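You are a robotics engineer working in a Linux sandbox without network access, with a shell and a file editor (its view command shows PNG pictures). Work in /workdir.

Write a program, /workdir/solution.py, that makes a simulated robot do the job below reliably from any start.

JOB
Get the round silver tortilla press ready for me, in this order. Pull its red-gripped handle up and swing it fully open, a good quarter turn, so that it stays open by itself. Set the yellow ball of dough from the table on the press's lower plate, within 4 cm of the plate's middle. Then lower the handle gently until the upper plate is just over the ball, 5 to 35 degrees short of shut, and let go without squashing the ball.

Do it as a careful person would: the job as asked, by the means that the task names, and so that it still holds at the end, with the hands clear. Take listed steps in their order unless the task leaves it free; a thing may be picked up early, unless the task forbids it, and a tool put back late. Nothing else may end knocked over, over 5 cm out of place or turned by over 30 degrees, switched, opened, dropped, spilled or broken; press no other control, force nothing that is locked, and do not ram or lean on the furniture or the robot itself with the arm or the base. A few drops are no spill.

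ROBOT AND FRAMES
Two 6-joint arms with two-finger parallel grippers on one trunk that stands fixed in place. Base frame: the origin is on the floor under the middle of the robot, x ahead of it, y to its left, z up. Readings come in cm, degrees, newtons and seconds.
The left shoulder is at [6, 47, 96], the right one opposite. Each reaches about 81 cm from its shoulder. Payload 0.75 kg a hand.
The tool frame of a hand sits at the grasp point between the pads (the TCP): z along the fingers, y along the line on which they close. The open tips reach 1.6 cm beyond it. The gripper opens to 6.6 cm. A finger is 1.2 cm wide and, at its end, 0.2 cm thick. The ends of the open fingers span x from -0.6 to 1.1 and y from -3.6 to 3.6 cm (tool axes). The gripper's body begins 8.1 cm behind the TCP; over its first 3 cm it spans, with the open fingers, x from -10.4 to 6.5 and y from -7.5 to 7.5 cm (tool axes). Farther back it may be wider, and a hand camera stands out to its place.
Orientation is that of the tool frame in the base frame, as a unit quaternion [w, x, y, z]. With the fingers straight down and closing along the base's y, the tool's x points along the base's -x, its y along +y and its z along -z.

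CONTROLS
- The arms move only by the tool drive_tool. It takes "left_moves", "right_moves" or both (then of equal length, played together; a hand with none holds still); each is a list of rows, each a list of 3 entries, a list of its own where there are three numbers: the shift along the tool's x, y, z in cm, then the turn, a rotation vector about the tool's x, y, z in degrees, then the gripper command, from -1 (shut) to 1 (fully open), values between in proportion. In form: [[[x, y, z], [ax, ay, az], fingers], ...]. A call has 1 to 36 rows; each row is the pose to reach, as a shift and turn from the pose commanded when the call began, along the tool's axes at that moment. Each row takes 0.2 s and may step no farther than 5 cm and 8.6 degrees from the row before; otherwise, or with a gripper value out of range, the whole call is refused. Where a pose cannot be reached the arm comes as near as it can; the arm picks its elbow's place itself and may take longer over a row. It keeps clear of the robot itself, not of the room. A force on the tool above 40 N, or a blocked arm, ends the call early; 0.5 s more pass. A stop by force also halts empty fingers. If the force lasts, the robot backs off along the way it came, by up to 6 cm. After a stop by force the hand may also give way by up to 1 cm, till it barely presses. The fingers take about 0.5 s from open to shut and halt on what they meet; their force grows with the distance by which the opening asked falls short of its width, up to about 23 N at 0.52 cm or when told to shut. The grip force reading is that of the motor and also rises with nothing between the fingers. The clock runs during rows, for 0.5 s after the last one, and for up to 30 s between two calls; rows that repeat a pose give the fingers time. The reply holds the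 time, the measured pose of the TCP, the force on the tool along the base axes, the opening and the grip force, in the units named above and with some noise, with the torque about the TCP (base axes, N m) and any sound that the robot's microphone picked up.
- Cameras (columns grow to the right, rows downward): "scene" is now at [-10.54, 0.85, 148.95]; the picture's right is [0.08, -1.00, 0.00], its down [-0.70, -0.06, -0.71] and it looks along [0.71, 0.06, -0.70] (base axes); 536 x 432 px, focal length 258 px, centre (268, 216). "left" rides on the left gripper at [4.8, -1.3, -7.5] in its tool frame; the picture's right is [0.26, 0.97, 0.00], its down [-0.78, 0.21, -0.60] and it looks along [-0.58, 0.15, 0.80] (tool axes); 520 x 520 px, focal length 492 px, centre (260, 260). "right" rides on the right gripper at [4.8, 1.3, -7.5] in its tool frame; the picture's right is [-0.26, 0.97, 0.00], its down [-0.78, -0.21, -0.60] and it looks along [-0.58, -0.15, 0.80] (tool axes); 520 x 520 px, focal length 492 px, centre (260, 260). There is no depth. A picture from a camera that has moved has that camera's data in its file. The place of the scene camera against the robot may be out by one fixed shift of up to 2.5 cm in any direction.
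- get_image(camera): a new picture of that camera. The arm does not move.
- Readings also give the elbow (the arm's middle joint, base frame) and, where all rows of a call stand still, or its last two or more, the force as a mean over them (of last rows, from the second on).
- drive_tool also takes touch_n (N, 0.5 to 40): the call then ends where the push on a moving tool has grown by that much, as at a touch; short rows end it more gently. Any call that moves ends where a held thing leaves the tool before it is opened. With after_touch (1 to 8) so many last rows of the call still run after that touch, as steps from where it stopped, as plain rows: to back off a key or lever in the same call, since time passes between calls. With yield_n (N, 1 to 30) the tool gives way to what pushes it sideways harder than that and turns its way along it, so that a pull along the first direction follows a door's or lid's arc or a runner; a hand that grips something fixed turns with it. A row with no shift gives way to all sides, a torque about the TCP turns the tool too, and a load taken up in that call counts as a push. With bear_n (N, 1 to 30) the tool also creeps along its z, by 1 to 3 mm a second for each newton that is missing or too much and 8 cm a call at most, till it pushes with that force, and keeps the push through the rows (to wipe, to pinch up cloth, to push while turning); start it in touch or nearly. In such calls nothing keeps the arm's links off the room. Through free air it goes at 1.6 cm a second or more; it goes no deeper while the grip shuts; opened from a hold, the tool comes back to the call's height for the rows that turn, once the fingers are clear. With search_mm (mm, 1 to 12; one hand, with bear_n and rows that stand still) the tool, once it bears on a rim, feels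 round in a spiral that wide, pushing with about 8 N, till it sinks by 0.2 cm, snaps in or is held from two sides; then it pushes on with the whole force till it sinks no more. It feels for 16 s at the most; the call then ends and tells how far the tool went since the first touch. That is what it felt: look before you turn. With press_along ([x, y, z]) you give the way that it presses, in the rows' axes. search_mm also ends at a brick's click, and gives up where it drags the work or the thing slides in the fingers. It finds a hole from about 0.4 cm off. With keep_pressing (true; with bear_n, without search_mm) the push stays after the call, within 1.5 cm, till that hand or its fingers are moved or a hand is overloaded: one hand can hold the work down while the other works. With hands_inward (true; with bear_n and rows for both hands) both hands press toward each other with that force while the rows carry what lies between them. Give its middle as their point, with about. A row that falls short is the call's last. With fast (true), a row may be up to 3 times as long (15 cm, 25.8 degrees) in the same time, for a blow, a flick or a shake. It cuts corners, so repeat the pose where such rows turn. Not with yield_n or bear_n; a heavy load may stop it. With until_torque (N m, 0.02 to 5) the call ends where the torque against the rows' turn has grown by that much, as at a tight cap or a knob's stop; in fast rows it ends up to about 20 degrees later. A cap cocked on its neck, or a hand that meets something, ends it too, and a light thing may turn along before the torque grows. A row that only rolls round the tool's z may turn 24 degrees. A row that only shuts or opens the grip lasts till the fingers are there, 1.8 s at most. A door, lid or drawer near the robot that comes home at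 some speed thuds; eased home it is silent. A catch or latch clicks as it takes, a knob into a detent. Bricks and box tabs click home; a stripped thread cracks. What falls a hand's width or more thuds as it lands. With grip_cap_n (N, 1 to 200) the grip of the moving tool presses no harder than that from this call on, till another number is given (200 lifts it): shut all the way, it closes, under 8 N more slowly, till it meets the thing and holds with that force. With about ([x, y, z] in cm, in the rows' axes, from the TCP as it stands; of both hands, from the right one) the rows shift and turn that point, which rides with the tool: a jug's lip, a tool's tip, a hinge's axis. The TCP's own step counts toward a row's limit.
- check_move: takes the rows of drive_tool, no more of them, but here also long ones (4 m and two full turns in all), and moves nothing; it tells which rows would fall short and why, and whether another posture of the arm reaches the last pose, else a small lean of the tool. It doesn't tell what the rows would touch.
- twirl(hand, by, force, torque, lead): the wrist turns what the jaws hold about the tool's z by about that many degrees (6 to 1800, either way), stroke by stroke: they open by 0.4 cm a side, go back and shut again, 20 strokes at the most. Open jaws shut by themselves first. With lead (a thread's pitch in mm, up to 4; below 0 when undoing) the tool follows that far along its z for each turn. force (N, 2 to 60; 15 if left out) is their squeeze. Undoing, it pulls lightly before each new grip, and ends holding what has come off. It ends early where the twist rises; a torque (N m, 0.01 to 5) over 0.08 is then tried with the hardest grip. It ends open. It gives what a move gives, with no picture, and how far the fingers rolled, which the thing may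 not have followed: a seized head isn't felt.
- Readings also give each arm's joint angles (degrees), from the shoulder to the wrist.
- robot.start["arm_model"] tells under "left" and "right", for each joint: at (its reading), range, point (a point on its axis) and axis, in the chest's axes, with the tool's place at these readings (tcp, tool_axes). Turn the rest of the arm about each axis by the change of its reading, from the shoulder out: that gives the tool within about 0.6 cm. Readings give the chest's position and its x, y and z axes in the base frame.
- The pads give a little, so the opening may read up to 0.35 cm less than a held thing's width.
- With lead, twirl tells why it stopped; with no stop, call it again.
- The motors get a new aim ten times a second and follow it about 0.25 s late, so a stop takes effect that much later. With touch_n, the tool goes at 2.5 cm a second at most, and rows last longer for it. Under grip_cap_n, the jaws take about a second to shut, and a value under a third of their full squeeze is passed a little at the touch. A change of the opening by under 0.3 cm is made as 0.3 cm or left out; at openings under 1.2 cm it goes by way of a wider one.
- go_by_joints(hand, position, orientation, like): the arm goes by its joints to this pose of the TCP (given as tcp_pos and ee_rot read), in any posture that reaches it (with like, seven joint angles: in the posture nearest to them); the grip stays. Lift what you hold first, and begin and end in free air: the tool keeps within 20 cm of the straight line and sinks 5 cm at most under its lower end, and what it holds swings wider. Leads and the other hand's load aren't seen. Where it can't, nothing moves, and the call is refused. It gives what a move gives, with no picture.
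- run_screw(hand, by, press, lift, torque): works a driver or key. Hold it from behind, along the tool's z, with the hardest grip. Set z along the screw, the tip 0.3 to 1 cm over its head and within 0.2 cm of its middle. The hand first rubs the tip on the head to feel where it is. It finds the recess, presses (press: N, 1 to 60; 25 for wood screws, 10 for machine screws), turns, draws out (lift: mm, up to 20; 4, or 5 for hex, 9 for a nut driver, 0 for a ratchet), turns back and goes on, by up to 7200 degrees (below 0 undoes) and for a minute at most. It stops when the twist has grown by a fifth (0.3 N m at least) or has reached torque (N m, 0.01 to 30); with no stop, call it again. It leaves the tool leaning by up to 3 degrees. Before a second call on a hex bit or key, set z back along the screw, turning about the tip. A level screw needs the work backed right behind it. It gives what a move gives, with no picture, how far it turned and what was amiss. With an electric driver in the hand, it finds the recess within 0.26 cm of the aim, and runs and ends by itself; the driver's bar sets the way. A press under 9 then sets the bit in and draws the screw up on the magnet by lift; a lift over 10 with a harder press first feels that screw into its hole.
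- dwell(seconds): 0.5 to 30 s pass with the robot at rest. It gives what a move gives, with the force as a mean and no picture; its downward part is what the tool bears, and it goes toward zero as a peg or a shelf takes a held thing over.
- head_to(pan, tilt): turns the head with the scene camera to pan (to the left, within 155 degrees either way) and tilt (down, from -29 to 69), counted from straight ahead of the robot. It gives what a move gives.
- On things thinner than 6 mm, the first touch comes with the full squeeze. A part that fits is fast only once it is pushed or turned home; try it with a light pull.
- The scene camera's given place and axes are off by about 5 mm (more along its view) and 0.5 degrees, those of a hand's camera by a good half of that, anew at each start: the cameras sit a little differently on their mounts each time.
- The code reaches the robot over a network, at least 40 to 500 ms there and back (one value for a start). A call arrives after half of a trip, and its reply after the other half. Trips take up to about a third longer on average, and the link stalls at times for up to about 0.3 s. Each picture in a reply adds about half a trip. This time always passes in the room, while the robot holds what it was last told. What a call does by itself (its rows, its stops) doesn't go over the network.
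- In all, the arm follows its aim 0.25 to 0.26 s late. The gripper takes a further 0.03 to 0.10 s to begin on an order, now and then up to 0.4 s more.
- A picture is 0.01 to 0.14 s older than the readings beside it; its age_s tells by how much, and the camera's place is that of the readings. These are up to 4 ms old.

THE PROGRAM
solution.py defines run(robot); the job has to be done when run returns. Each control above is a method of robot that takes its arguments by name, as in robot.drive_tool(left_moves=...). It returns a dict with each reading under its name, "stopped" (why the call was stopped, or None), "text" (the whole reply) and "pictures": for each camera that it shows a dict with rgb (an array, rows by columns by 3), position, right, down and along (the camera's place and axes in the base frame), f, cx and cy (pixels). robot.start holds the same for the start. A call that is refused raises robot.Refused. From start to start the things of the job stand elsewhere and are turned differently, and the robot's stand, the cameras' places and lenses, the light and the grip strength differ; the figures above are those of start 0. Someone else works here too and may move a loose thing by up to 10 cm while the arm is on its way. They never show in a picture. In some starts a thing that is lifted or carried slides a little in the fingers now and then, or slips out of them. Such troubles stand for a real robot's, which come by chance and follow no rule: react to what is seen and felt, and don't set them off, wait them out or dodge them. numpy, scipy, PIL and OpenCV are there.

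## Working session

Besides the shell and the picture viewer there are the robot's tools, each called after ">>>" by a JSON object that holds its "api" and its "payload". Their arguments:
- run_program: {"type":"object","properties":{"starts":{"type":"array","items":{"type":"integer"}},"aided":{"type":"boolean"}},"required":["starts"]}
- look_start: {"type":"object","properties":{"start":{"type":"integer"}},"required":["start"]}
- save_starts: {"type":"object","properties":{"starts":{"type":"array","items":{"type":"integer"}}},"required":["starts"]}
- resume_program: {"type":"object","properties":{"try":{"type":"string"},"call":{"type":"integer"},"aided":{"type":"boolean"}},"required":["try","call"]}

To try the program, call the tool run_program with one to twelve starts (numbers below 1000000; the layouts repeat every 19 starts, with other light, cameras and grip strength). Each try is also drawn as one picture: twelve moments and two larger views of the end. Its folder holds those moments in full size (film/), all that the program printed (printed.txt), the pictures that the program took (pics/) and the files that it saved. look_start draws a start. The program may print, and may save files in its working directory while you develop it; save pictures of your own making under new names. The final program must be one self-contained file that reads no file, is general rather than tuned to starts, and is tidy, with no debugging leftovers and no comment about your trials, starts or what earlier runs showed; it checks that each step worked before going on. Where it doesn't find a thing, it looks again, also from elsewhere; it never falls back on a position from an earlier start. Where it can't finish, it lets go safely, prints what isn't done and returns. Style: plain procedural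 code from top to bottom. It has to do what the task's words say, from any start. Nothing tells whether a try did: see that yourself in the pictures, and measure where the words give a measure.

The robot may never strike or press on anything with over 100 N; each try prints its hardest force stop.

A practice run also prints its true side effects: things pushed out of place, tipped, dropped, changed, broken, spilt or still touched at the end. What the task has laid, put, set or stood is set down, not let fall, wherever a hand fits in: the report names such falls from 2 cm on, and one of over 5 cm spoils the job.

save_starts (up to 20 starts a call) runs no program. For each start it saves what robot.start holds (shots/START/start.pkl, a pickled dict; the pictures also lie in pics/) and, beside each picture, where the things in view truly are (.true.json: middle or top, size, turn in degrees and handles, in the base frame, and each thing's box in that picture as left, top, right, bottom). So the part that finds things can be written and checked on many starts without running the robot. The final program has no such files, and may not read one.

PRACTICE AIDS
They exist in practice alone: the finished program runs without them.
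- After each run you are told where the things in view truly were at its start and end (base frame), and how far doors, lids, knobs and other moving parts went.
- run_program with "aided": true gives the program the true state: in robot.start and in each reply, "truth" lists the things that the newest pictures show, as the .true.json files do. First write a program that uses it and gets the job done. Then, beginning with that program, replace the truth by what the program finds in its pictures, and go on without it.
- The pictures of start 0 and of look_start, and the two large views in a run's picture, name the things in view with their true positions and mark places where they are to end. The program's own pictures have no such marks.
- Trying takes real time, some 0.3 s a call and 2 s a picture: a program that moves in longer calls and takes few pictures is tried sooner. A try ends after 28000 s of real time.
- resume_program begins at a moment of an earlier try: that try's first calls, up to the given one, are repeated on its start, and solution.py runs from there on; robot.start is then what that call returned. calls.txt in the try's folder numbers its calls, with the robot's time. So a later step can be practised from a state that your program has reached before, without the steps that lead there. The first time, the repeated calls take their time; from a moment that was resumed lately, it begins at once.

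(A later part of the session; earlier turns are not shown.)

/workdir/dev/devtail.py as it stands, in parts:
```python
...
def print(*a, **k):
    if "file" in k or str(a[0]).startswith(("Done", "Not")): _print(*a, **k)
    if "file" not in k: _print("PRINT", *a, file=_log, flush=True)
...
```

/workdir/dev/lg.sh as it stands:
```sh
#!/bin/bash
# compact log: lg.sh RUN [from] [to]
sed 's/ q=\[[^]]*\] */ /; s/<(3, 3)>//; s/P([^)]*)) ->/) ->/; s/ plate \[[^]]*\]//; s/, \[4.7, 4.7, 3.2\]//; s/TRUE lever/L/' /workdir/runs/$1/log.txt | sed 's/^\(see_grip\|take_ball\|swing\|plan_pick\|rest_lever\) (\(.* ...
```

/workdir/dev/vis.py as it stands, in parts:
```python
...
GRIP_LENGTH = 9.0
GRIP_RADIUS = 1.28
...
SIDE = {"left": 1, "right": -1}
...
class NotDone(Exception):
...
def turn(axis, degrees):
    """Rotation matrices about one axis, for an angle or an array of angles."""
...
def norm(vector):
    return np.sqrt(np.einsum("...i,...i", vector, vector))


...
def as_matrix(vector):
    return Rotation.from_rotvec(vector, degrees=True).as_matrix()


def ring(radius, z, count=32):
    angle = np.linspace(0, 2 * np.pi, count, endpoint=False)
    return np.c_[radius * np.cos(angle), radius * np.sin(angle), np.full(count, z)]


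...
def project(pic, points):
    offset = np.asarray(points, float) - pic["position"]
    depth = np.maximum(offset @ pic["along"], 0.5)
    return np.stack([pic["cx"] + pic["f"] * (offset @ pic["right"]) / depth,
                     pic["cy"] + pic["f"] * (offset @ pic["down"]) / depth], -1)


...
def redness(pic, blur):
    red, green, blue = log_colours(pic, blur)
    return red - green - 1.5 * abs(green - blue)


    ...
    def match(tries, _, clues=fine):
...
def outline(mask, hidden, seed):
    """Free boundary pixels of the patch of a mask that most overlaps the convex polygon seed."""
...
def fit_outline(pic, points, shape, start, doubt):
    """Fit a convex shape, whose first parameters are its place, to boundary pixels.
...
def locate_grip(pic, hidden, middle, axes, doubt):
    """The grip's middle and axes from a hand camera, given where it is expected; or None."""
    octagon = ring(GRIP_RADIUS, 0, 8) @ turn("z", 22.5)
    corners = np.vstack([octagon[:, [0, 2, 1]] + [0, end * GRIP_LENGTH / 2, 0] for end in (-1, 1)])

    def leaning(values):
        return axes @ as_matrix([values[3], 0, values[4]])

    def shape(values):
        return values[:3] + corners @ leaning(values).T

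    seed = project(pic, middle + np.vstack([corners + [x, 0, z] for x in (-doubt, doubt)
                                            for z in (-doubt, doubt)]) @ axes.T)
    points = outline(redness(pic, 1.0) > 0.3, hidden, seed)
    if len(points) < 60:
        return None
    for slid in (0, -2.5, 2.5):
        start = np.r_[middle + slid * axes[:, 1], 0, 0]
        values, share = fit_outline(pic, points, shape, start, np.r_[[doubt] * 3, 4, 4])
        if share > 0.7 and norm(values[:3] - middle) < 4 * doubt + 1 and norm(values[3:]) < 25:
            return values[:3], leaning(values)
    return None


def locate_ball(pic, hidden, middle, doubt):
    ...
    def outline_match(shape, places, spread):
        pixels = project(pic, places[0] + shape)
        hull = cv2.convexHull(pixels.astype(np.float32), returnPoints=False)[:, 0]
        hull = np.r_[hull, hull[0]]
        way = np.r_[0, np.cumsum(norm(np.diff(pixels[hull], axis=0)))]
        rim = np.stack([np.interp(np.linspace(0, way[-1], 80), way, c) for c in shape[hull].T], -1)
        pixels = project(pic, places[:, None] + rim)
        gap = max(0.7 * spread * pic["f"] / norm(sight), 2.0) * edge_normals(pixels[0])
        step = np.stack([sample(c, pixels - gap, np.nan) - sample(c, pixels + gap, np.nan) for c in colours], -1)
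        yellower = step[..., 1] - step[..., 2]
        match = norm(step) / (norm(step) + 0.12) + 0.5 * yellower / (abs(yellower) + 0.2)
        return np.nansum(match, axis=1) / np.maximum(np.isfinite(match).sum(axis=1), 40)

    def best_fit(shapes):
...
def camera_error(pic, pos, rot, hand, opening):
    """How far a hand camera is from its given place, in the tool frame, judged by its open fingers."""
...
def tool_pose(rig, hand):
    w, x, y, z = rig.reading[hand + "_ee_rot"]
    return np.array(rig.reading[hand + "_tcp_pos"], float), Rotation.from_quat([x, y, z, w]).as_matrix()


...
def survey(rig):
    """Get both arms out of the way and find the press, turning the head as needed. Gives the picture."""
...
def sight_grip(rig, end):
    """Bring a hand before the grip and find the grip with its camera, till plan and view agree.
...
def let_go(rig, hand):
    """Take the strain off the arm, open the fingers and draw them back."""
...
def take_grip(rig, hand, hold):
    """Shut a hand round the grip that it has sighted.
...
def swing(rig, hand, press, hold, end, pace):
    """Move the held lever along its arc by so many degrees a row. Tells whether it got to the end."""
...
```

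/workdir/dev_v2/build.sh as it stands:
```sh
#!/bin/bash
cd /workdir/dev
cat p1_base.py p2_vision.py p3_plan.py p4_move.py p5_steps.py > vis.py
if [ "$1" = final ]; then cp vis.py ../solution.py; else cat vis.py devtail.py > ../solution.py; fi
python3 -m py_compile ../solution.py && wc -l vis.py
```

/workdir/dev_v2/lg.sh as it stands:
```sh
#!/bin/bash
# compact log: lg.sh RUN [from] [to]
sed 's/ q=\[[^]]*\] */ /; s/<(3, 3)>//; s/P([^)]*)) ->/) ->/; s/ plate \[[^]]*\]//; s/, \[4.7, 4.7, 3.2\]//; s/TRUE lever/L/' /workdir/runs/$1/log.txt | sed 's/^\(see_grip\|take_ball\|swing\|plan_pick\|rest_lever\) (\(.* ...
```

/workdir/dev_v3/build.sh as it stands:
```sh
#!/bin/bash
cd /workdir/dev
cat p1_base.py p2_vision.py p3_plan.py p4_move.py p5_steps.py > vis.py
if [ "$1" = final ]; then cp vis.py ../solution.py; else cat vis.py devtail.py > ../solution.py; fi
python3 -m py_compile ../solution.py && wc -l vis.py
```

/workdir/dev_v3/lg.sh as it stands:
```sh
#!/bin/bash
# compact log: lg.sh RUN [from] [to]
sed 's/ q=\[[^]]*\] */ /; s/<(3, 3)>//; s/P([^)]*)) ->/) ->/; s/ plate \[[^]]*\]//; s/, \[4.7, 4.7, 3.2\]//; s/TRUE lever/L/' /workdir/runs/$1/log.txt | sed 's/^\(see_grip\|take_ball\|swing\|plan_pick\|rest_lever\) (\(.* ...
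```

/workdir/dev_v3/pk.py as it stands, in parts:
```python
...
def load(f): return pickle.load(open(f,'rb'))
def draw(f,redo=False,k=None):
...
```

>>> {"api": "run_program", "payload": {"starts": [1001,1002,1003,1004,1005,1006,1007,1008,1009,1010]}}

```text
start 1001: the program ran to its end; ended at 219 s after 107 calls; force stops 0; side effects: none; picture: runs/016_start1001/film.png
truly, at the start (base frame, cm): tortilla press lever middle [38.0, -3.4, 80.6], turned to -0.0 degrees (shut 0.0, open 105.0); masa ball middle [45.4, -35.5, 77.6], turned 64.0 degrees; tortilla press plate top [38.0, -5.0, 78.8], turned 180.0 degrees; tortilla press middle [38.0, -5.2, 79.5], turned 180.0 degrees
truly, at the end (base frame, cm): tortilla press lever middle [38.0, -4.0, 83.8], turned to 15.8 degrees (shut 0.0, open 105.0); spoon middle [58.0, -54.0, 76.4], turned -180.0 degrees
truly, parts that move: tortilla press lever turns from 0 (shut) to 105 (open) degrees: -0 at the start, -0 to 105 on the way, 15.8 at the end
Done: the ball is on the plate and the handle rests 15 degrees short of shut.

start 1002: the program ran to its end; ended at 364 s after 169 calls; force stops 0; side effects: none; picture: runs/016_start1002/film.png
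truly, at the start (base frame, cm): tortilla press lever middle [38.0, 1.6, 80.6], turned to -0.0 degrees (shut 0.0, open 105.0); masa ball middle [43.8, -17.8, 77.6], turned -102.0 degrees; tortilla press plate top [38.0, 0.0, 78.8], turned 180.0 degrees; tortilla press middle [38.0, -0.2, 79.5], turned 180.0 degrees
truly, at the end (base frame, cm): tortilla press lever middle [38.0, 1.0, 83.8], turned to 15.6 degrees (shut 0.0, open 105.0); masa ball middle [38.8, 0.7, 80.3], turned -128.0 degrees; tortilla press plate top [38.0, 0.0, 78.8], turned -180.0 degrees; spoon middle [58.0, -49.0, 76.4], turned -180.0 degrees; plantain chunk middle [60.7, 46.6, 78.7], turned 90.0 degrees
truly, parts that move: tortilla press lever turns from 0 (shut) to 105 (open) degrees: -0 at the start, -0 to 105 on the way, 15.6 at the end
Done: the ball is on the plate and the handle rests 12 degrees short of shut.

start 1003: the program ran to its end; ended at 220 s after 103 calls; force stops 0; side effects: none; picture: runs/016_start1003/film.png
truly, at the start (base frame, cm): tortilla press lever middle [43.0, 6.6, 80.6], turned to -0.0 degrees (shut 0.0, open 105.0); masa ball middle [43.4, -34.3, 77.6], turned -42.0 degrees; tortilla press plate top [43.0, 5.0, 78.8], turned 180.0 degrees; tortilla press middle [43.0, 4.8, 79.5], turned 180.0 degrees
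truly, at the end (base frame, cm): tortilla press lever middle [43.0, 6.0, 83.8], turned to 15.6 degrees (shut 0.0, open 105.0); masa ball middle [43.8, 5.7, 80.4], turned -27.0 degrees
truly, parts that move: tortilla press lever turns from 0 (shut) to 105 (open) degrees: -0 at the start, -0 to 105 on the way, 15.6 at the end
Done: the ball is on the plate and the handle rests 14 degrees short of shut.

start 1004: the program ran to its end; ended at 218 s after 104 calls; force stops 0; side effects: none; picture: runs/016_start1004/film.png
truly, at the start (base frame, cm): tortilla press lever middle [38.0, 6.6, 80.6], turned to -0.0 degrees (shut 0.0, open 105.0); masa ball middle [46.6, -21.6, 77.6], turned 0.0 degrees; tortilla press plate top [38.0, 5.0, 78.8], turned 180.0 degrees; tortilla press middle [38.0, 4.8, 79.5], turned 180.0 degrees
truly, at the end (base frame, cm): tortilla press lever middle [38.0, 6.0, 83.7], turned to 15.3 degrees (shut 0.0, open 105.0); masa ball middle [38.4, 5.9, 80.4], turned 1.0 degrees; dried corn canister middle [57.0, -58.5, 81.5], turned -90.0 degrees; spoon middle [58.0, -44.0, 76.4], turned -180.0 degrees
truly, parts that move: tortilla press lever turns from 0 (shut) to 105 (open) degrees: -0 at the start, -0 to 105 on the way, 15.3 at the end
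Done: the ball is on the plate and the handle rests 15 degrees short of shut.

start 1005: the program ran to its end; ended at 219 s after 100 calls; force stops 0; side effects: none; picture: runs/016_start1005/film.png
truly, at the start (base frame, cm): tortilla press lever middle [43.0, 1.6, 80.6], turned to -0.0 degrees (shut 0.0, open 105.0); masa ball middle [50.1, -32.2, 77.6], turned 41.0 degrees; tortilla press plate top [43.0, 0.0, 78.8], turned 180.0 degrees; tortilla press middle [43.0, -0.2, 79.5], turned 180.0 degrees
truly, at the end (base frame, cm): tortilla press lever middle [43.0, 0.9, 84.1], turned to 17.5 degrees (shut 0.0, open 105.0); masa ball middle [43.6, -0.4, 80.4], turned 30.0 degrees
truly, parts that move: tortilla press lever turns from 0 (shut) to 105 (open) degrees: -0 at the start, -0 to 105 on the way, 17.5 at the end
Done: the ball is on the plate and the handle rests 17 degrees short of shut.

start 1006: the program ran to its end; ended at 298 s after 118 calls; force stops 0; side effects: none; picture: runs/016_start1006/film.png
truly, at the start (base frame, cm): tortilla press lever middle [43.0, -3.4, 80.6], turned to -0.0 degrees (shut 0.0, open 105.0); masa ball middle [38.2, -26.2, 77.6], turned 168.0 degrees; tortilla press plate top [43.0, -5.0, 78.8], turned 180.0 degrees; tortilla press middle [43.0, -5.2, 79.5], turned 180.0 degrees
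truly, at the end (base frame, cm): tortilla press lever middle [43.0, -4.0, 83.8], turned to 15.7 degrees (shut 0.0, open 105.0)
truly, parts that move: tortilla press lever turns from 0 (shut) to 105 (open) degrees: -0 at the start, -0 to 105 on the way, 15.7 at the end
Done: the ball is on the plate and the handle rests 15 degrees short of shut.

start 1007: the program ran to its end; ended at 248 s after 118 calls; force stops 0; side effects: none; picture: runs/016_start1007/film.png
truly, at the start (base frame, cm): tortilla press lever middle [43.0, 1.6, 80.6], turned to -0.0 degrees (shut 0.0, open 105.0); masa ball middle [50.5, -34.7, 77.6], turned 137.0 degrees; tortilla press plate top [43.0, 0.0, 78.8], turned 180.0 degrees; tortilla press middle [43.0, -0.2, 79.5], turned 180.0 degrees
truly, at the end (base frame, cm): tortilla press lever middle [43.0, 1.1, 83.5], turned to 14.3 degrees (shut 0.0, open 105.0); masa ball middle [43.8, 1.6, 80.4], turned 126.0 degrees; tortilla press plate top [43.0, 0.0, 78.8], turned -180.0 degrees
truly, parts that move: tortilla press lever turns from 0 (shut) to 105 (open) degrees: -0 at the start, -0 to 105 on the way, 14.3 at the end
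Done: the ball is on the plate and the handle rests 14 degrees short of shut.

start 1008: the program ran to its end; ended at 224 s after 112 calls; force stops 0; side effects: none; picture: runs/016_start1008/film.png
truly, at the start (base frame, cm): tortilla press lever middle [43.0, 1.6, 80.6], turned to -0.0 degrees (shut 0.0, open 105.0); masa ball middle [46.6, -30.3, 77.6], turned -50.0 degrees; tortilla press plate top [43.0, 0.0, 78.8], turned 180.0 degrees; tortilla press middle [43.0, -0.2, 79.5], turned 180.0 degrees
truly, at the end (base frame, cm): tortilla press lever middle [43.0, 1.0, 83.7], turned to 15.5 degrees (shut 0.0, open 105.0)
truly, parts that move: tortilla press lever turns from 0 (shut) to 105 (open) degrees: -0 at the start, -0 to 105 on the way, 15.5 at the end
Done: the ball is on the plate and the handle rests 15 degrees short of shut.

start 1009: the program ran to its end; ended at 271 s after 131 calls; force stops 0; side effects: none; picture: runs/016_start1009/film.png
truly, at the start (base frame, cm): tortilla press lever middle [38.0, 1.6, 80.6], turned to -0.0 degrees (shut 0.0, open 105.0); masa ball middle [34.2, -21.2, 77.6], turned -32.0 degrees; tortilla press plate top [38.0, 0.0, 78.8], turned 180.0 degrees; tortilla press middle [38.0, -0.2, 79.5], turned 180.0 degrees
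truly, at the end (base frame, cm): tortilla press lever middle [38.0, 0.9, 84.0], turned to 16.8 degrees (shut 0.0, open 105.0); spoon middle [58.0, -49.0, 76.4], turned -180.0 degrees; dried corn canister middle [57.0, -63.5, 81.5], turned -90.0 degrees
truly, parts that move: tortilla press lever turns from 0 (shut) to 105 (open) degrees: -0 at the start, -0 to 105 on the way, 16.8 at the end
Done: the ball is on the plate and the handle rests 15 degrees short of shut.

start 1010: the program ran to its end; ended at 304 s after 141 calls; force stops 0; side effects: none; picture: runs/016_start1010/film.png
truly, at the start (base frame, cm): tortilla press lever middle [33.0, 1.6, 80.6], turned to -0.0 degrees (shut 0.0, open 105.0); masa ball middle [41.1, -18.2, 77.6], turned 54.0 degrees; tortilla press plate top [33.0, 0.0, 78.8], turned 180.0 degrees; tortilla press middle [33.0, -0.2, 79.5], turned 180.0 degrees; dried corn canister middle [52.0, -63.5, 81.5], turned -90.0 degrees; spoon middle [53.0, -49.0, 76.4], turned -180.0 degrees
truly, at the end (base frame, cm): tortilla press lever middle [33.0, 0.9, 83.9], turned to 16.5 degrees (shut 0.0, open 105.0); masa ball middle [32.9, 0.2, 80.4], turned 65.0 degrees; spoon middle [53.0, -49.0, 76.4], turned -180.0 degrees; plantain chunk middle [55.7, 46.6, 78.7], turned 90.0 degrees; dried corn canister middle [52.0, -63.5, 81.5], turned -90.0 degrees; plantain chunk middle [58.0, 50.7, 78.7], turned 90.0 degrees; orange half middle [54.0, 27.5, 78.9], turned 90.0 degrees; side plate middle [58.0, 48.0, 76.6], turned 90.0 degrees; plantain chunk middle [60.4, 46.7, 78.7], turned 90.0 degrees
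truly, parts that move: tortilla press lever turns from 0 (shut) to 105 (open) degrees: -0 at the start, -0 to 105 on the way, 16.5 at the end
Done: the ball is on the plate and the handle rests 15 degrees short of shut.
```

```bash
cd /workdir/dev; cat > summ.py <<'E'
import re,glob,sys,numpy as np
for f in sorted(sum((glob.glob(f'../runs/{g}/log.txt') for g in sys.argv[1:]),[])):
    L=open(f).read().split('\n');ev=[];P=None;last=None
    for l in L:
        m=re.match(r'(find_press|locate_press) .*-> P\((\[[^]]*\]).* ang ([-\d.]+)',l)
        if m:
            P=np.array(eval(m[2]))
            if m[1]=='find_press': ev.append('A%.0f'%float(m[3]))
        if l.startswith('find_press') and l.endswith('None'): ev.append('NOPRESS')
        m=re.match(r'find_ball .*-> (\[.*\])',l)
        if m: last=(np.array(eval(m[1]))-P)[:2].round(1);ev.append('b(%.0f,%.0f)'%tuple(last))
        if l.startswith('find_ball') and l.endswith('None'): ev.append('noball')
        if 'left the tool' in l: ev.append('SLIP')
        elif 'stopped' in l: ev.append('STOP')
        if 'heard' in l: ev.append('HEARD:'+re.search(r"heard: ([^']*)",l)[1])
        if 'out of reach' in l: ev.append('REACH')
        for k in ('take_grip','take_ball','see_grip'):
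            if l.startswith(k) and l.endswith('None'): ev.append(k+'-')
        for k in ('settle','travel','swing','rest_lever'):
            if l.startswith(k) and l.endswith('False'): ev.append(k+'-')
        if l.startswith('search_ball'): ev.append('search')
        if l.startswith('set_ball_down'): ev.append('set')
    F=max(np.linalg.norm(eval(m[1])) for l in L if (m:=re.search(r' F=(\[[^]]*\])',l)))
    print(f[8:-8],' '.join(ev),'| last',last,'Fmax %.0f'%F)
E
python3 summ.py '016*'
```

```text
016_start1001 A0 A84 A105 A105 b(8,-31) set A105 b(0,0) A83 A16 | last [0.  0.4] Fmax 26
016_start1002 A0 A83 A104 A104 noball noball b(8,-17) search take_ball- A104 noball noball b(7,-18) search SLIP set A104 b(3,-28) SLIP set A104 b(2,-28) set A104 b(1,1) A83 A12 | last [0.8 0.7] Fmax 25
016_start1003 A0 A83 A105 A105 b(0,-40) set A105 b(1,1) A84 A14 | last [1.1 0.8] Fmax 28
016_start1004 A0 A86 A106 A106 b(9,-27) set A106 b(1,1) A84 A15 | last [0.6 0.8] Fmax 30
016_start1005 A0 A85 A106 A105 b(7,-32) set A106 b(1,-1) A84 A17 | last [ 0.6 -0.8] Fmax 24
016_start1006 A0 A83 A105 A105 b(-5,-21) set A106 b(0,0) A82 A15 | last [0.5 0.4] Fmax 28
016_start1007 A0 A84 A105 A106 b(8,-36) take_ball- A106 b(7,-44) set A105 b(1,2) A84 A14 | last [0.9 1.6] Fmax 29
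016_start1008 A0 A84 A104 A104 b(4,-30) set A104 b(0,0) A83 A15 | last [0.2 0.5] Fmax 30
016_start1009 A0 A83 A103 A104 b(-4,-21) set A104 b(-3,-31) set A104 b(-0,-0) A86 A15 | last [-0.3 -0.4] Fmax 30
016_start1010 A0 see_grip- A0 A84 A104 A104 noball noball b(8,-18) search set A104 b(4,-32) set A104 b(0,0) A85 A15 | last [0.1 0.2] Fmax 29
```

View /workdir/runs/016_start1006/film.png

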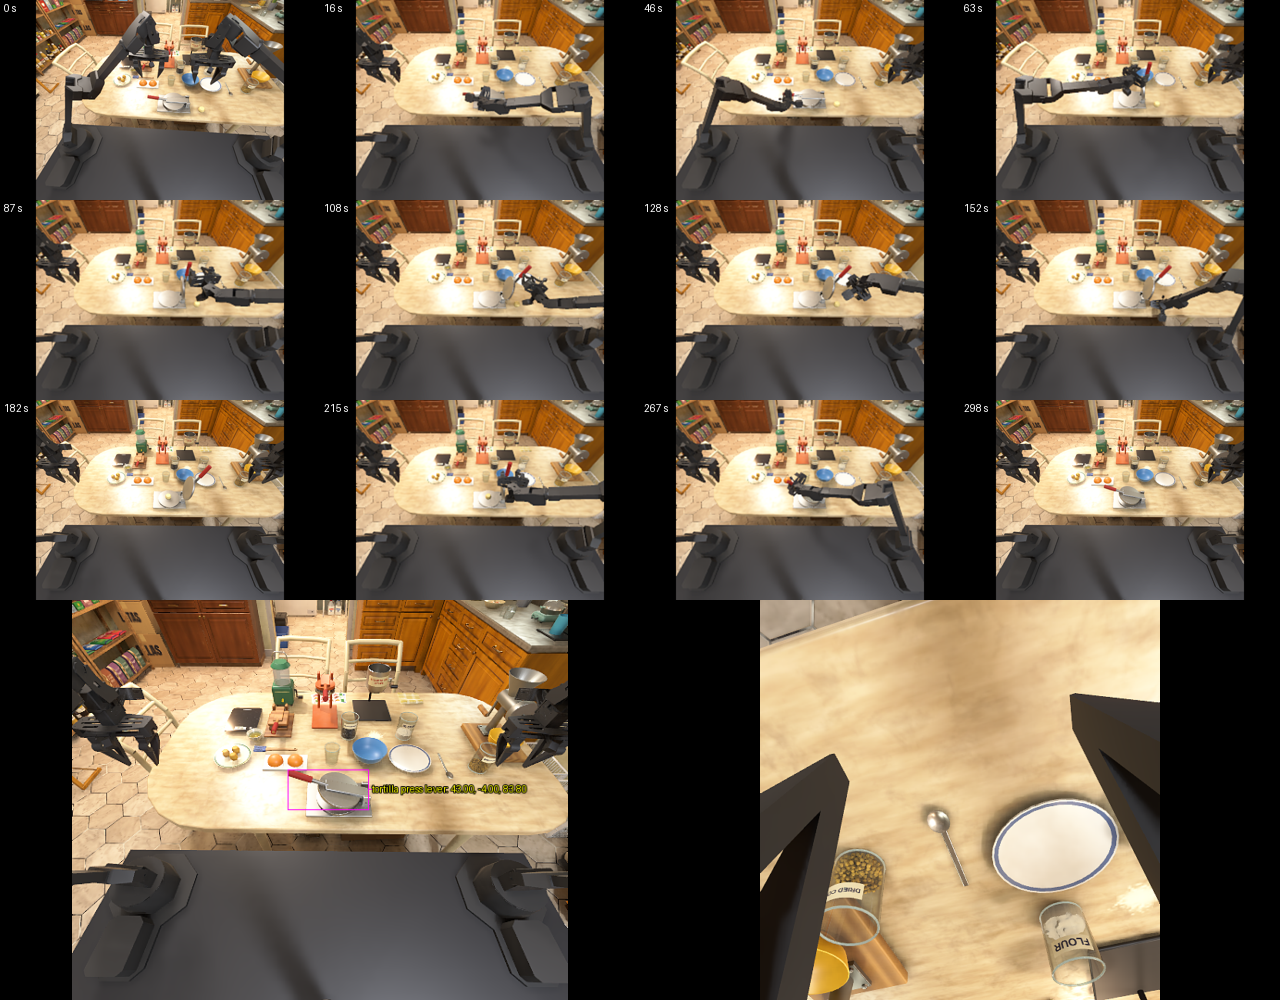

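```bash
cd /workdir/dev && ./lg.sh 016_start1010 1 32 200; echo; ./lg.sh 016_start1002 | sed -n '/^plan_pick/,/^choose_hold/p' | grep -v "^settle\|^travel\|pic " | cut -c1-170 | head -90; python3 pk.py 3 450 $(ls ../runs/016_start1010/locate_grip_*.pkl | head -3)
```

```text
camera_error ([25.72, 13.54, 116.9]  left 6.59) -> [-0.22, 0.18, -0.14]
camera_error ([30.02, -46.99, 115.84]  right 6.59) -> [0.01, 0.14, 0.39]
   #1 t=3.6 left n=14 p=[29.29, 45.06, 110.41] F=[11.5, -1.4, 9.3] w=6.59 g=0.0 
travel ( left [29.0, 45.0, 110.0]  ) -> True
   #2 head_to {'pan': 0, 'tilt': 52}
   #3 pic scene | L None plate None ball None
find_press (None) -> P([36.62, -0.93, 76.0] yaw 0.2 ang 0.0 [])
choose_hold ( 83.00 ()) -> (left (52.50 5.00 0.00 1.50 55.00))
   #4 t=10.9 left n=22 p=[30.03, 21.21, 91.56] F=[0.5, -2.1, 6.9] w=6.59 g=0.1 
   #5 t=11.8 left n=1 p=[29.94, 20.24, 90.91] F=[-0.2, -2.1, 6.8] w=6.59 g=0.1 
travel ( left [29.72, 20.37, 89.51]  ) -> True
   #6 pic left | L None plate None ball None
see_grip ( left  3.00) -> None
   #7 t=17.3 left n=22 p=[29.31, 43.94, 109.12] F=[2.2, -1.4, -9.5] w=6.59 g=0.1 
   #8 t=18.1 left n=1 p=[29.15, 45.01, 109.96] F=[0.9, -1.4, -7.6] w=6.59 g=0.0 
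travel ( left [29.0, 45.0, 110.0]  ) -> True
   #9 pic scene | L None plate None ball None
find_press () -> P([36.61, -0.86, 76.0] yaw 0.2 ang 0.0 [])
choose_hold ( 83.00 ((left (52.50 5.00 0.00 1.50 55.00) -1.50))) -> (left (45.00 15.00 0.00 1.50 70.00))
   #10 t=24.4 left n=22 p=[31.38, 21.65, 91.38] F=[-1.2, -1.6, 6.8] w=6.59 g=0.0 
travel ( left [31.13, 21.82, 89.91]  ) -> True
   #11 pic left | L None plate None ball None
see_grip ( left  3.00) -> [33.38, 14.89, 82.61]
choose_hold ( 83.00 ((left (52.50 5.00 0.00 1.50 55.00) -1.50) (left (45.00 15.00 0.00 1.50 70.00) 0.50))) -> (left (37.50 10.00 0.00 1.50 70.00))
   #12 t=26.5 left n=4 p=[28.47, 20.88, 91.16] F=[-4.2, 12.1, -1.2] w=6.59 g=0.0 
travel ( left [28.39, 20.71, 90.16]  ) -> True
   #13 pic left | L None plate None ball None
see_grip ( left  3.00) -> [33.56, 14.95, 82.61]
   #14 t=28.9 left n=8 p=[31.41, 17.16, 85.8] F=[-6.3, 9.3, 4.1] w=6.59 g=0.0 
settle ( left [31.51, 17.07, 85.67]  0.50) -> True
   #15 pic left | L None plate None ball None
see_grip ( left  1.00) -> [33.38, 15.07, 82.7]

plan_pick ( [46.73, -16.11, 77.9] [39.01, 1.29, 80.7]) -> (-inf None)
plan_pick ( [46.73, -16.11, 77.9] [41.91, -30.02, 77.9]) -> (-0.22 )
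   #43 t=110.8 right n=22 p=[8.48, -22.66, 99.62] F=[0.8, 0.6, 5.6] w=6.6 g=0.0 
   #44 t=114.9 right n=17 p=[40.38, -26.32, 83.65] F=[-8.9, -3.0, 5.2] w=6.6 g=0.0 
see_ball ( [46.73, -16.11, 77.9] 3.80) -> [43.38, -16.5, 78.04]
   #46 t=118.6 right n=7 p=[41.25, -20.88, 81.21] F=[-7.8, -6.5, 6.2] w=6.6 g=0.0 
   #47 t=119.6 right n=1 p=[41.17, -20.46, 81.2] F=[-4.8, -4.1, 5.4] w=6.6 g=0.1 
see_ball ( [43.38, -16.5, 78.04] 1.80) -> [43.99, -16.51, 78.12]
   #49 t=122.6 right n=4 p=[43.15, -17.83, 79.96] F=[-8.9, -5.9, 5.4] w=6.6 g=0.0 
see_ball ( [43.99, -16.51, 78.12] 1.40) -> [44.18, -16.69, 78.01]
   #51 t=124.8 right n=2 p=[44.08, -17.12, 78.66] F=[-8.6, -5.3, 7.4] w=6.6 g=0.1 
   #52 t=129.0 right n=10 p=[44.18, -16.93, 78.64] F=[-4.4, -4.2, 6.5] w=4.44 g=4.0 
see_ball ( [44.37, -16.61, 77.87] 1.00) -> [43.52, -17.61, 78.69]
ball_in_hand () -> [0.6, 0.23, -0.7]
   #54 t=131.8 right n=2 p=[43.88, -16.89, 78.57] F=[2.4, 0.3, -7.5] w=4.46 g=4.4 
   #55 t=133.8 right n=6 p=[43.97, -16.9, 78.62] F=[3.2, 1.3, -6.9] w=6.6 g=0.1 
   #56 t=135.9 right n=7 p=[41.65, -21.08, 83.51] F=[10.0, 5.9, -9.3] w=6.6 g=0.1 
take_ball (  [46.73, -16.11, 77.9]  3.80) -> None
   #57 t=140.1 right n=17 p=[29.26, -45.12, 110.05] F=[0.0, 0.4, -7.9] w=6.6 g=0.0 
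find_press () -> P([37.47, 0.55, 76.0] yaw -0.2 ang 104.2 [])
find_ball () -> None
   #59 t=145.4 right n=18 p=[28.62, -7.57, 107.35] F=[-9.5, -16.2, -9.2] w=6.6 g=0.0 
locate_press () -> P([38.19, -0.74, 76.0] yaw -0.2 ang 104.2 [])
find_ball (P([38.19, -0.74, 76.0] yaw -0.2 ang 104.2 []) <(520, 520)>) -> None
   #61 t=148.4 right n=9 p=[27.0, -18.06, 106.56] F=[7.9, 12.3, 4.2] w=6.6 g=0.1 
locate_press () -> P([37.2, 0.33, 76.0] yaw -0.2 ang 104.2 [])
find_ball (P([37.2, 0.33, 76.0] yaw -0.2 ang 104.2 []) <(520, 520)>) -> [43.8, -17.53, 77.6]
search_ball () -> [6.66, -17.84, 1.6]
plan_pick ( [45.61, -16.61, 77.9] [39.01, 1.26, 80.7]) -> (-inf None)
plan_pick ( [45.61, -16.61, 77.9] [41.9, -30.05, 77.9]) -> (-0.20 )
   #63 t=157.9 right n=22 p=[7.94, -22.97, 99.66] F=[1.5, 1.1, 6.8] w=6.6 g=0.0 
   #64 t=162.0 right n=17 p=[39.14, -26.71, 83.77] F=[-9.0, -2.6, 4.9] w=6.6 g=0.1 
see_ball ( [45.61, -16.61, 77.9] 5.50) -> [43.21, -16.3, 78.09]
   #66 t=165.7 right n=8 p=[41.22, -20.65, 81.2] F=[-8.1, -5.6, 5.0] w=6.6 g=0.0 
   #67 t=166.5 right n=1 p=[41.09, -20.22, 81.23] F=[-3.6, -4.2, 5.1] w=6.6 g=0.1 
see_ball ( [43.21, -16.3, 78.09] 1.80) -> [43.82, -16.45, 78.14]
   #69 t=169.5 right n=4 p=[42.93, -17.9, 79.98] F=[-8.0, -6.7, 5.2] w=6.6 g=0.1 
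see_ball ( [43.82, -16.45, 78.14] 1.40) -> [44.05, -16.61, 77.98]
   #71 t=171.9 right n=2 p=[43.8, -16.95, 78.72] F=[-7.3, -7.3, 5.9] w=6.6 g=0.1 
   #72 t=176.0 right n=10 p=[43.97, -16.83, 78.67] F=[-4.6, -4.0, 4.9] w=4.49 g=4.0 
see_ball ( [44.15, -16.52, 77.9] 1.00) -> None
ball_in_hand () -> [0.3, 0.0, 0.8]
take_ball (  [45.61, -16.61, 77.9]  5.50) -> [0.3, 0.0, 0.8]
PRINT miss [-1.46  0.09  0.  ] held [0.3 0.  0.8]
   #74 t=182.9 right n=12 p=[40.37, -30.0, 80.5] F=[3.5, 0.6, -0.5] w=1.63 g=0.1 stopped in row 12 (right hand): the held thing left the tool; the commanded pose is now t
   #75 dwell {'seconds': 0.5}
ball_in_hand () -> None
ball_in_hand () -> None
   #76 t=185.5 right n=4 p=[39.03, -32.67, 82.61] F=[9.9, 1.5, -9.7] w=0.0 g=12.1 
   #77 t=187.4 right n=5 p=[39.05, -32.72, 82.69] F=[9.6, -1.5, -7.5] w=6.55 g=0.0 
   #78 t=189.5 right n=7 p=[37.33, -37.2, 87.74] F=[11.3, -0.1, -7.8] w=6.55 g=0.0 
set_ball_down ( [40.34, -29.64, 77.9] ) -> None
   #79 t=193.5 right n=17 p=[29.12, -45.06, 110.27] F=[-1.6, -1.6, -7.9] w=6.55 g=0.0 
find_press () -> P([37.45, 0.52, 76.0] yaw -0.2 ang 104.1 [])
find_ball () -> [40.65, -27.88, 77.6]
plan_pick ( [42.19, -27.17, 77.9] [38.99, 1.23, 80.7]) -> (-0.94 )
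   #81 t=201.4 right n=14 p=[31.5, -27.18, 85.89] F=[1.0, 1.4, 6.0] w=6.55 g=0.0 
see_ball ( [42.19, -27.17, 77.9] 3.80) -> [42.58, -28.24, 78.22]
   #83 t=204.8 right n=9 p=[38.1, -28.44, 81.93] F=[-8.3, -4.7, 4.7] w=6.55 g=0.0 
   #84 t=205.7 right n=1 p=[38.63, -28.32, 82.13] F=[-9.1, -5.2, 3.0] w=6.55 g=0.0 
see_ball ( [42.58, -28.24, 78.22] 1.80) -> [42.38, -28.5, 77.94]
   #86 t=208.3 right n=4 p=[41.2, -28.38, 80.11] F=[-8.6, -4.0, 6.0] w=6.55 g=0.1 
see_ball ( [42.38, -28.5, 77.94] 1.40) -> [42.39, -28.49, 77.82]
   #88 t=210.3 right n=2 p=[42.25, -28.52, 78.71] F=[-7.9, -4.6, 6.2] w=6.55 g=0.1 
   #89 t=214.3 right n=10 p=[42.36, -28.45, 78.67] F=[-2.7, -1.1, 4.0] w=4.46 g=4.5 
see_ball ( [42.57, -28.45, 77.84] 1.00) -> [42.45, -28.44, 77.88]
ball_in_hand () -> [0.38, 0.0, 0.7]
take_ball (  [42.19, -27.17, 77.9]  3.80) -> [0.38, 0.0, 0.7]
PRINT miss [ 0.26 -1.28 -0.01] held [0.38 0.   0.7 ]
   #91 t=218.8 right n=22 p=[37.19, -25.71, 80.55] F=[0.0, 0.1, 0.5] w=1.42 g=0.1 stopped in row 7 (right hand): the held thing left the tool; the commanded pose is now t
   #92 dwell {'seconds': 0.5}
ball_in_hand () -> None
ball_in_hand () -> None
   #93 t=221.4 right n=4 p=[35.02, -25.95, 83.4] F=[9.0, 6.1, -8.4] w=0.0 g=4.3 
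   #94 t=223.4 right n=5 p=[34.87, -26.06, 83.44] F=[6.2, 5.1, -6.2] w=6.58 g=0.0 
   #95 t=225.4 right n=7 p=[31.28, -26.36, 89.28] F=[8.3, 8.1, -5.8] w=6.58 g=0.1 
set_ball_down ( [37.25, -25.75, 77.88] ) -> None
   #96 t=228.8 right n=13 p=[28.82, -44.96, 110.58] F=[-7.4, 1.5, -10.1] w=6.58 g=0.1 
find_press () -> P([37.51, 0.6, 76.0] yaw -0.2 ang 104.4 [])
find_ball () -> [39.96, -26.96, 77.6]
plan_pick ( [41.5, -26.25, 77.9] [39.04, 1.31, 80.7]) -> (-0.91 )
   #98 t=235.5 right n=14 p=[30.82, -26.08, 86.22] F=[1.4, 2.0, 5.7] w=6.58 g=0.0 
see_ball ( [41.5, -26.25, 77.9] 3.80) -> [41.98, -27.42, 78.23]
   #100 t=238.8 right n=9 p=[37.65, -27.67, 81.77] F=[-7.5, -4.8, 5.6] w=6.58 g=0.0 
   #101 t=239.6 right n=1 p=[38.01, -27.39, 81.95] F=[-7.4, -6.2, 1.3] w=6.58 g=0.0 
see_ball ( [41.98, -27.42, 78.23] 1.80) -> [41.79, -27.62, 77.91]
   #103 t=242.2 right n=4 p=[40.71, -27.6, 80.19] F=[-7.7, -4.5, 5.7] w=6.58 g=0.0 
see_ball ( [41.79, -27.62, 77.91] 1.40) -> [41.75, -27.66, 77.85]
   #105 t=244.5 right n=2 p=[41.41, -27.56, 78.69] F=[-7.9, -4.0, 5.8] w=6.58 g=0.0 
   #106 t=248.5 right n=10 p=[41.61, -27.5, 78.72] F=[-2.4, -0.4, 4.1] w=4.49 g=2.6 
```

View /tmp/m.png

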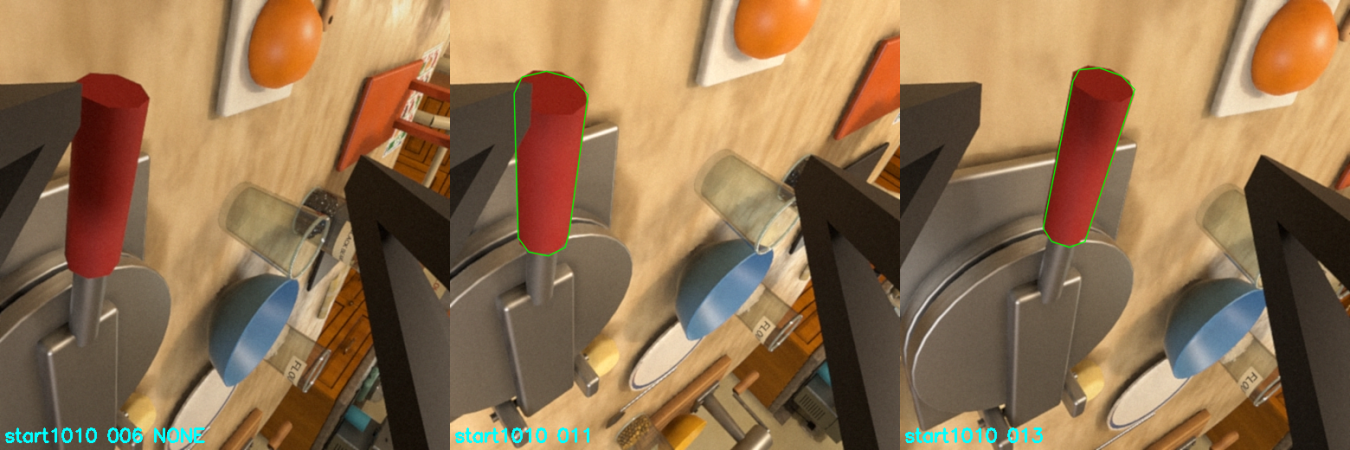

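```bash
cd /workdir/dev && python3 - <<'E'
import pickle,cv2
from vis import *
n,a,r,T=pickle.load(open('../runs/016_start1010/locate_grip_006.pkl','rb'))
pic,hidden,middle,axes,doubt=a
octagon = ring(GRIP_RADIUS, 0, 8) @ turn("z", 22.5)
corners = np.vstack([octagon[:, [0, 2, 1]] + [0, end * GRIP_LENGTH / 2, 0] for end in (-1, 1)])
seed = project(pic, middle + np.vstack([corners + [x, 0, z] for x in (-doubt, doubt) for z in (-doubt, doubt)]) @ axes.T)
pts=outline(redness(pic,1.0)>.3,hidden,seed)
im=np.ascontiguousarray(pic['rgb']).copy();im[hidden]//=2
cv2.polylines(im,[cv2.convexHull(seed.astype(np.int32))],True,(0,0,255),1)
cv2.polylines(im,[cv2.convexHull(project(pic,middle+corners@axes.T).astype(np.int32))],True,(255,0,255),1)
for p in pts.astype(int): im[p[1],p[0]]=(0,255,0)
for slid in (0,-2.5,2.5):
    leaning=lambda v: axes @ as_matrix([v[3], 0, v[4]])
    shape=lambda v: v[:3]+corners@leaning(v).T
    v,sh=fit_outline(pic,pts,shape,np.r_[middle+slid*axes[:,1],0,0],np.r_[[doubt]*3,4,4]);print(v.round(1),sh)
    cv2.polylines(im,[cv2.convexHull(project(pic,shape(v)).astype(np.int32))],True,(255,255,0),1)
import pk
ims=[im]+[pk.draw(f'../runs/016_start1002/locate_ball_{i}.pkl') for i in ('050','053','073')]
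cv2.imwrite('/tmp/m.png',np.vstack([np.hstack(ims[:2]),np.hstack(ims[2:])])[:,:,::-1])
E
```

```text
[34.2 14.9 85.3 -0.4 -1.1] 0.5409836065573771
[33.8 15.  85.7 -2.7 -3.7] 0.5409836065573771
[34.5 14.7 85.  -0.1 -0.8] 0.5409836065573771
```

View /tmp/m.png

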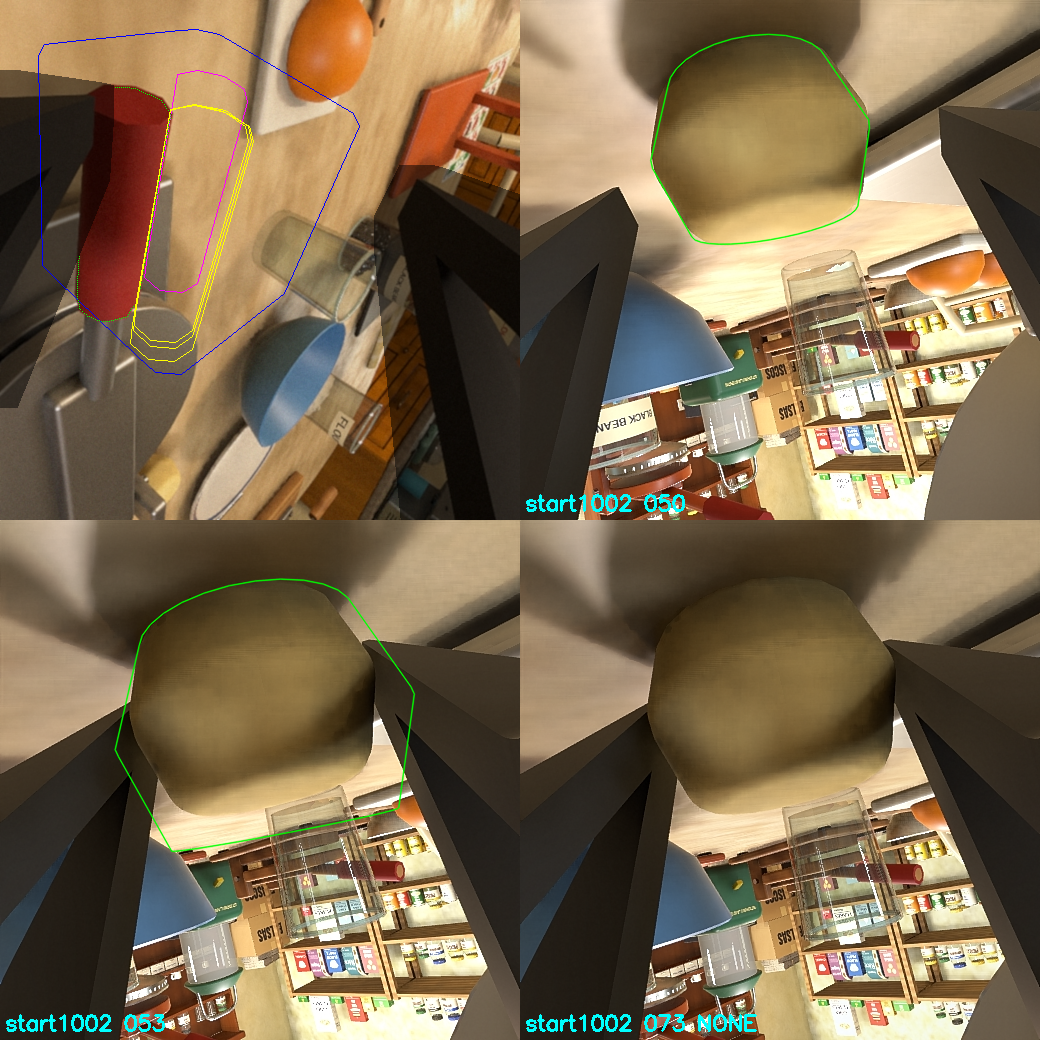

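```bash
cd /workdir/dev && python3 - <<'E'
s=open('p2_vision.py').read()
s=s.replace('''    for slid in (0, -2.5, 2.5):
        start = np.r_[middle + slid * axes[:, 1], 0, 0]
        values, share = fit_outline(pic, points, shape, start, np.r_[[doubt] * 3, 4, 4])
''','''    aside = (points.mean(axis=0) - project(pic, middle)) * ((middle - pic["position"]) @ pic["along"]) / pic["f"]
    for shift in (np.zeros(3), aside @ [pic["right"], pic["down"]], -2.5 * axes[:, 1], 2.5 * axes[:, 1]):
        values, share = fit_outline(pic, points, shape, np.r_[middle + shift, 0, 0], np.r_[[doubt] * 3, 4, 4])
''')
s=s.replace('''        return np.nansum(match, axis=1) / np.maximum(np.isfinite(match).sum(axis=1), 40)
''','''        strayed = 0.05 * (norm(places - middle) / doubt) ** 2
        return np.nansum(match, axis=1) / np.maximum(np.isfinite(match).sum(axis=1), 40) - strayed
''')
open('p2_vision.py','w').write(s)
E
./build.sh; cat > t_re.py <<'E'
import glob,pickle,time,sys
import vis
from vis import *
fs=sorted(sum((glob.glob(g) for g in sys.argv[2:]),[]));n_=0
for f in fs[int(sys.argv[1])::2]:
    n,a,r,T=pickle.load(open(f,'rb'))
    q=getattr(vis,n)(*a);n_+=1
    if n=='locate_grip': r=r and r[0];q=q and q[0]
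    if (q is None)!=(r is None) or (q is not None and norm(q-r)>.3) or q is None: print(f[8:-4],'exp',a[2].round(1),'was',None if r is None else r.round(1),'now',None if q is None else q.round(1))
print(n_)
E
export OMP_NUM_THREADS=1; for i in 0 1; do python3 t_re.py $i '../runs/016*/locate_ball*.pkl' '../runs/01[3-6]*/locate_grip*.pkl' > /tmp/c$i & done; wait; sort /tmp/c0 /tmp/c1
```

```text
1192 vis.py
016_start1002/locate_ball_053 exp [ 44.4 -16.6  77.9] was [ 43.5 -17.6  78.7] now [ 44.3 -16.8  78. ]
016_start1002/locate_ball_073 exp [ 44.2 -16.5  77.9] was None now [ 44.  -16.7  78. ]
016_start1007/locate_ball_041 exp [ 52.3 -35.4  78.9] was None now None
016_start1010/locate_grip_006 exp [36.6 15.1 83.3] was None now [33.3 15.  83. ]
016_start1010/locate_grip_136 exp [33.9 13.8 88.4] was [33.7 12.8 89.3] now [33.7 13.2 89.5]
264
264
```

```bash
cd /workdir/dev && grep -n "" ../runs/016_start1003/calls.txt | sed -n '45,56p;98,106p' | cut -c1-160; ./lg.sh 016_start1003 | grep -n "ball_in_hand\|w=4\." | head -5 | cut -c1-150
cat vis.py > ../solution.py; cat >> ../solution.py <<'E'

def run(robot):
    rig = SimpleNamespace(robot=robot, reading=robot.start, view=None, press=None, shift={}, sighted=set(),
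                          failed=[], aim={}, jaws={}, camera_error={})
    for hand in SIDE:
        rig.aim[hand], rig.jaws[hand] = tool_pose(rig, hand), 1.0
        rig.camera_error[hand] = np.zeros(3)
    survey(rig)
    hand, hold = sight_grip(rig, 5.0)
    press = take_grip(rig, hand, hold)
    for end in (12, 9, 6, 3):
        swing(rig, hand, press, hold, end, 1.0)
        r = robot.get_image(camera="scene")
        T = {t["name"]: t for t in r["truth"]}
        print(end, rig.reading[hand + "_ft_force"], rig.reading["stopped"], T.get("tortilla press lever", {}).get("now"), T.get("masa ball"))
    let_go(rig, hand)
    survey(rig)
E
```

```text
45:45 104.6 s get_image
46:46 111.7 s drive_tool
47:47 114.0 s drive_tool
48:48 114.2 s get_image
49:49 116.2 s drive_tool
50:50 116.5 s get_image
51:51 119.7 s drive_tool
52:52 120.8 s drive_tool
53:53 123.3 s drive_tool
54:54 125.6 s drive_tool
55:55 130.8 s drive_tool
56:56 132.6 s drive_tool
98:98 210.5 s drive_tool
99:99 210.7 s get_image
100:100 213.1 s drive_tool
101:101 218.2 s drive_tool
102:102 219.9 s drive_tool
103:103 220.2 s get_image
84:   #44 t=104.4 right n=10 p=[43.97, -35.02, 78.51] F=[-4.7, -4.8, 6.2] w=4.42 g=5.1 
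87:ball_in_hand () -> [0.24, -0.05, 0.56]
90:   #46 t=111.7 right n=22 p=[34.63, -1.77, 82.93] F=[-4.8, -19.8, 4.2] w=4.42 g=5.0 
91:   #47 t=114.0 right n=8 p=[43.67, 4.42, 83.09] F=[-11.9, -23.4, 3.3] w=4.42 g=5.2 
94:ball_in_hand () -> [0.19, -0.03, 0.59]
```

>>> {"api": "resume_program", "payload": {"try": "016_start1003", "call": 103, "aided": true}}

```text
start 1003: the program ran to its end; ended at 273 s after 26 calls; force stops 0; side effects: none; picture: runs/017_start1003/film.png
truly, at the start (base frame, cm): tortilla press lever middle [43.0, 6.6, 80.6], turned to -0.0 degrees (shut 0.0, open 105.0); masa ball middle [43.4, -34.3, 77.6], turned -42.0 degrees; tortilla press plate top [43.0, 5.0, 78.8], turned 180.0 degrees; tortilla press middle [43.0, 4.8, 79.5], turned 180.0 degrees
truly, at the end (base frame, cm): tortilla press lever middle [43.0, 6.6, 80.6], turned to -0.0 degrees (shut 0.0, open 105.0); tortilla press plate top [43.0, 5.0, 78.8], turned -180.0 degrees
truly, parts that move: tortilla press lever turns from 0 (shut) to 105 (open) degrees: -0 at the start, -0 to 105 on the way, -0 at the end
12 [-3.6, -0.3, 12.4] None 14.9 {'name': 'masa ball', 'centre': [43.8, 5.8, 80.3], 'size': [4.7, 4.7, 3.2], 'yaw': -27.0, 'tilt': 0, 'foot_top_z': [78.7, 81.9]}
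9 [-2.9, -3.2, 17.6] None 14.4 {'name': 'masa ball', 'centre': [43.8, 5.9, 80.3], 'size': [4.7, 4.7, 3.2], 'yaw': -27.0, 'tilt': 0, 'foot_top_z': [78.7, 81.9]}
6 [-2.0, -3.1, 26.5] None 14.0 {'name': 'masa ball', 'centre': [43.8, 6.0, 80.3], 'size': [4.7, 4.7, 3.2], 'yaw': -27.0, 'tilt': 0, 'foot_top_z': [78.6, 81.9]}
3 [-7.3, 0.8, 34.5] None 13.2 {'name': 'masa ball', 'centre': [43.8, 6.1, 80.2], 'size': [4.7, 4.7, 3.2], 'yaw': -27.0, 'tilt': 0, 'foot_top_z': [78.6, 81.8]}
```

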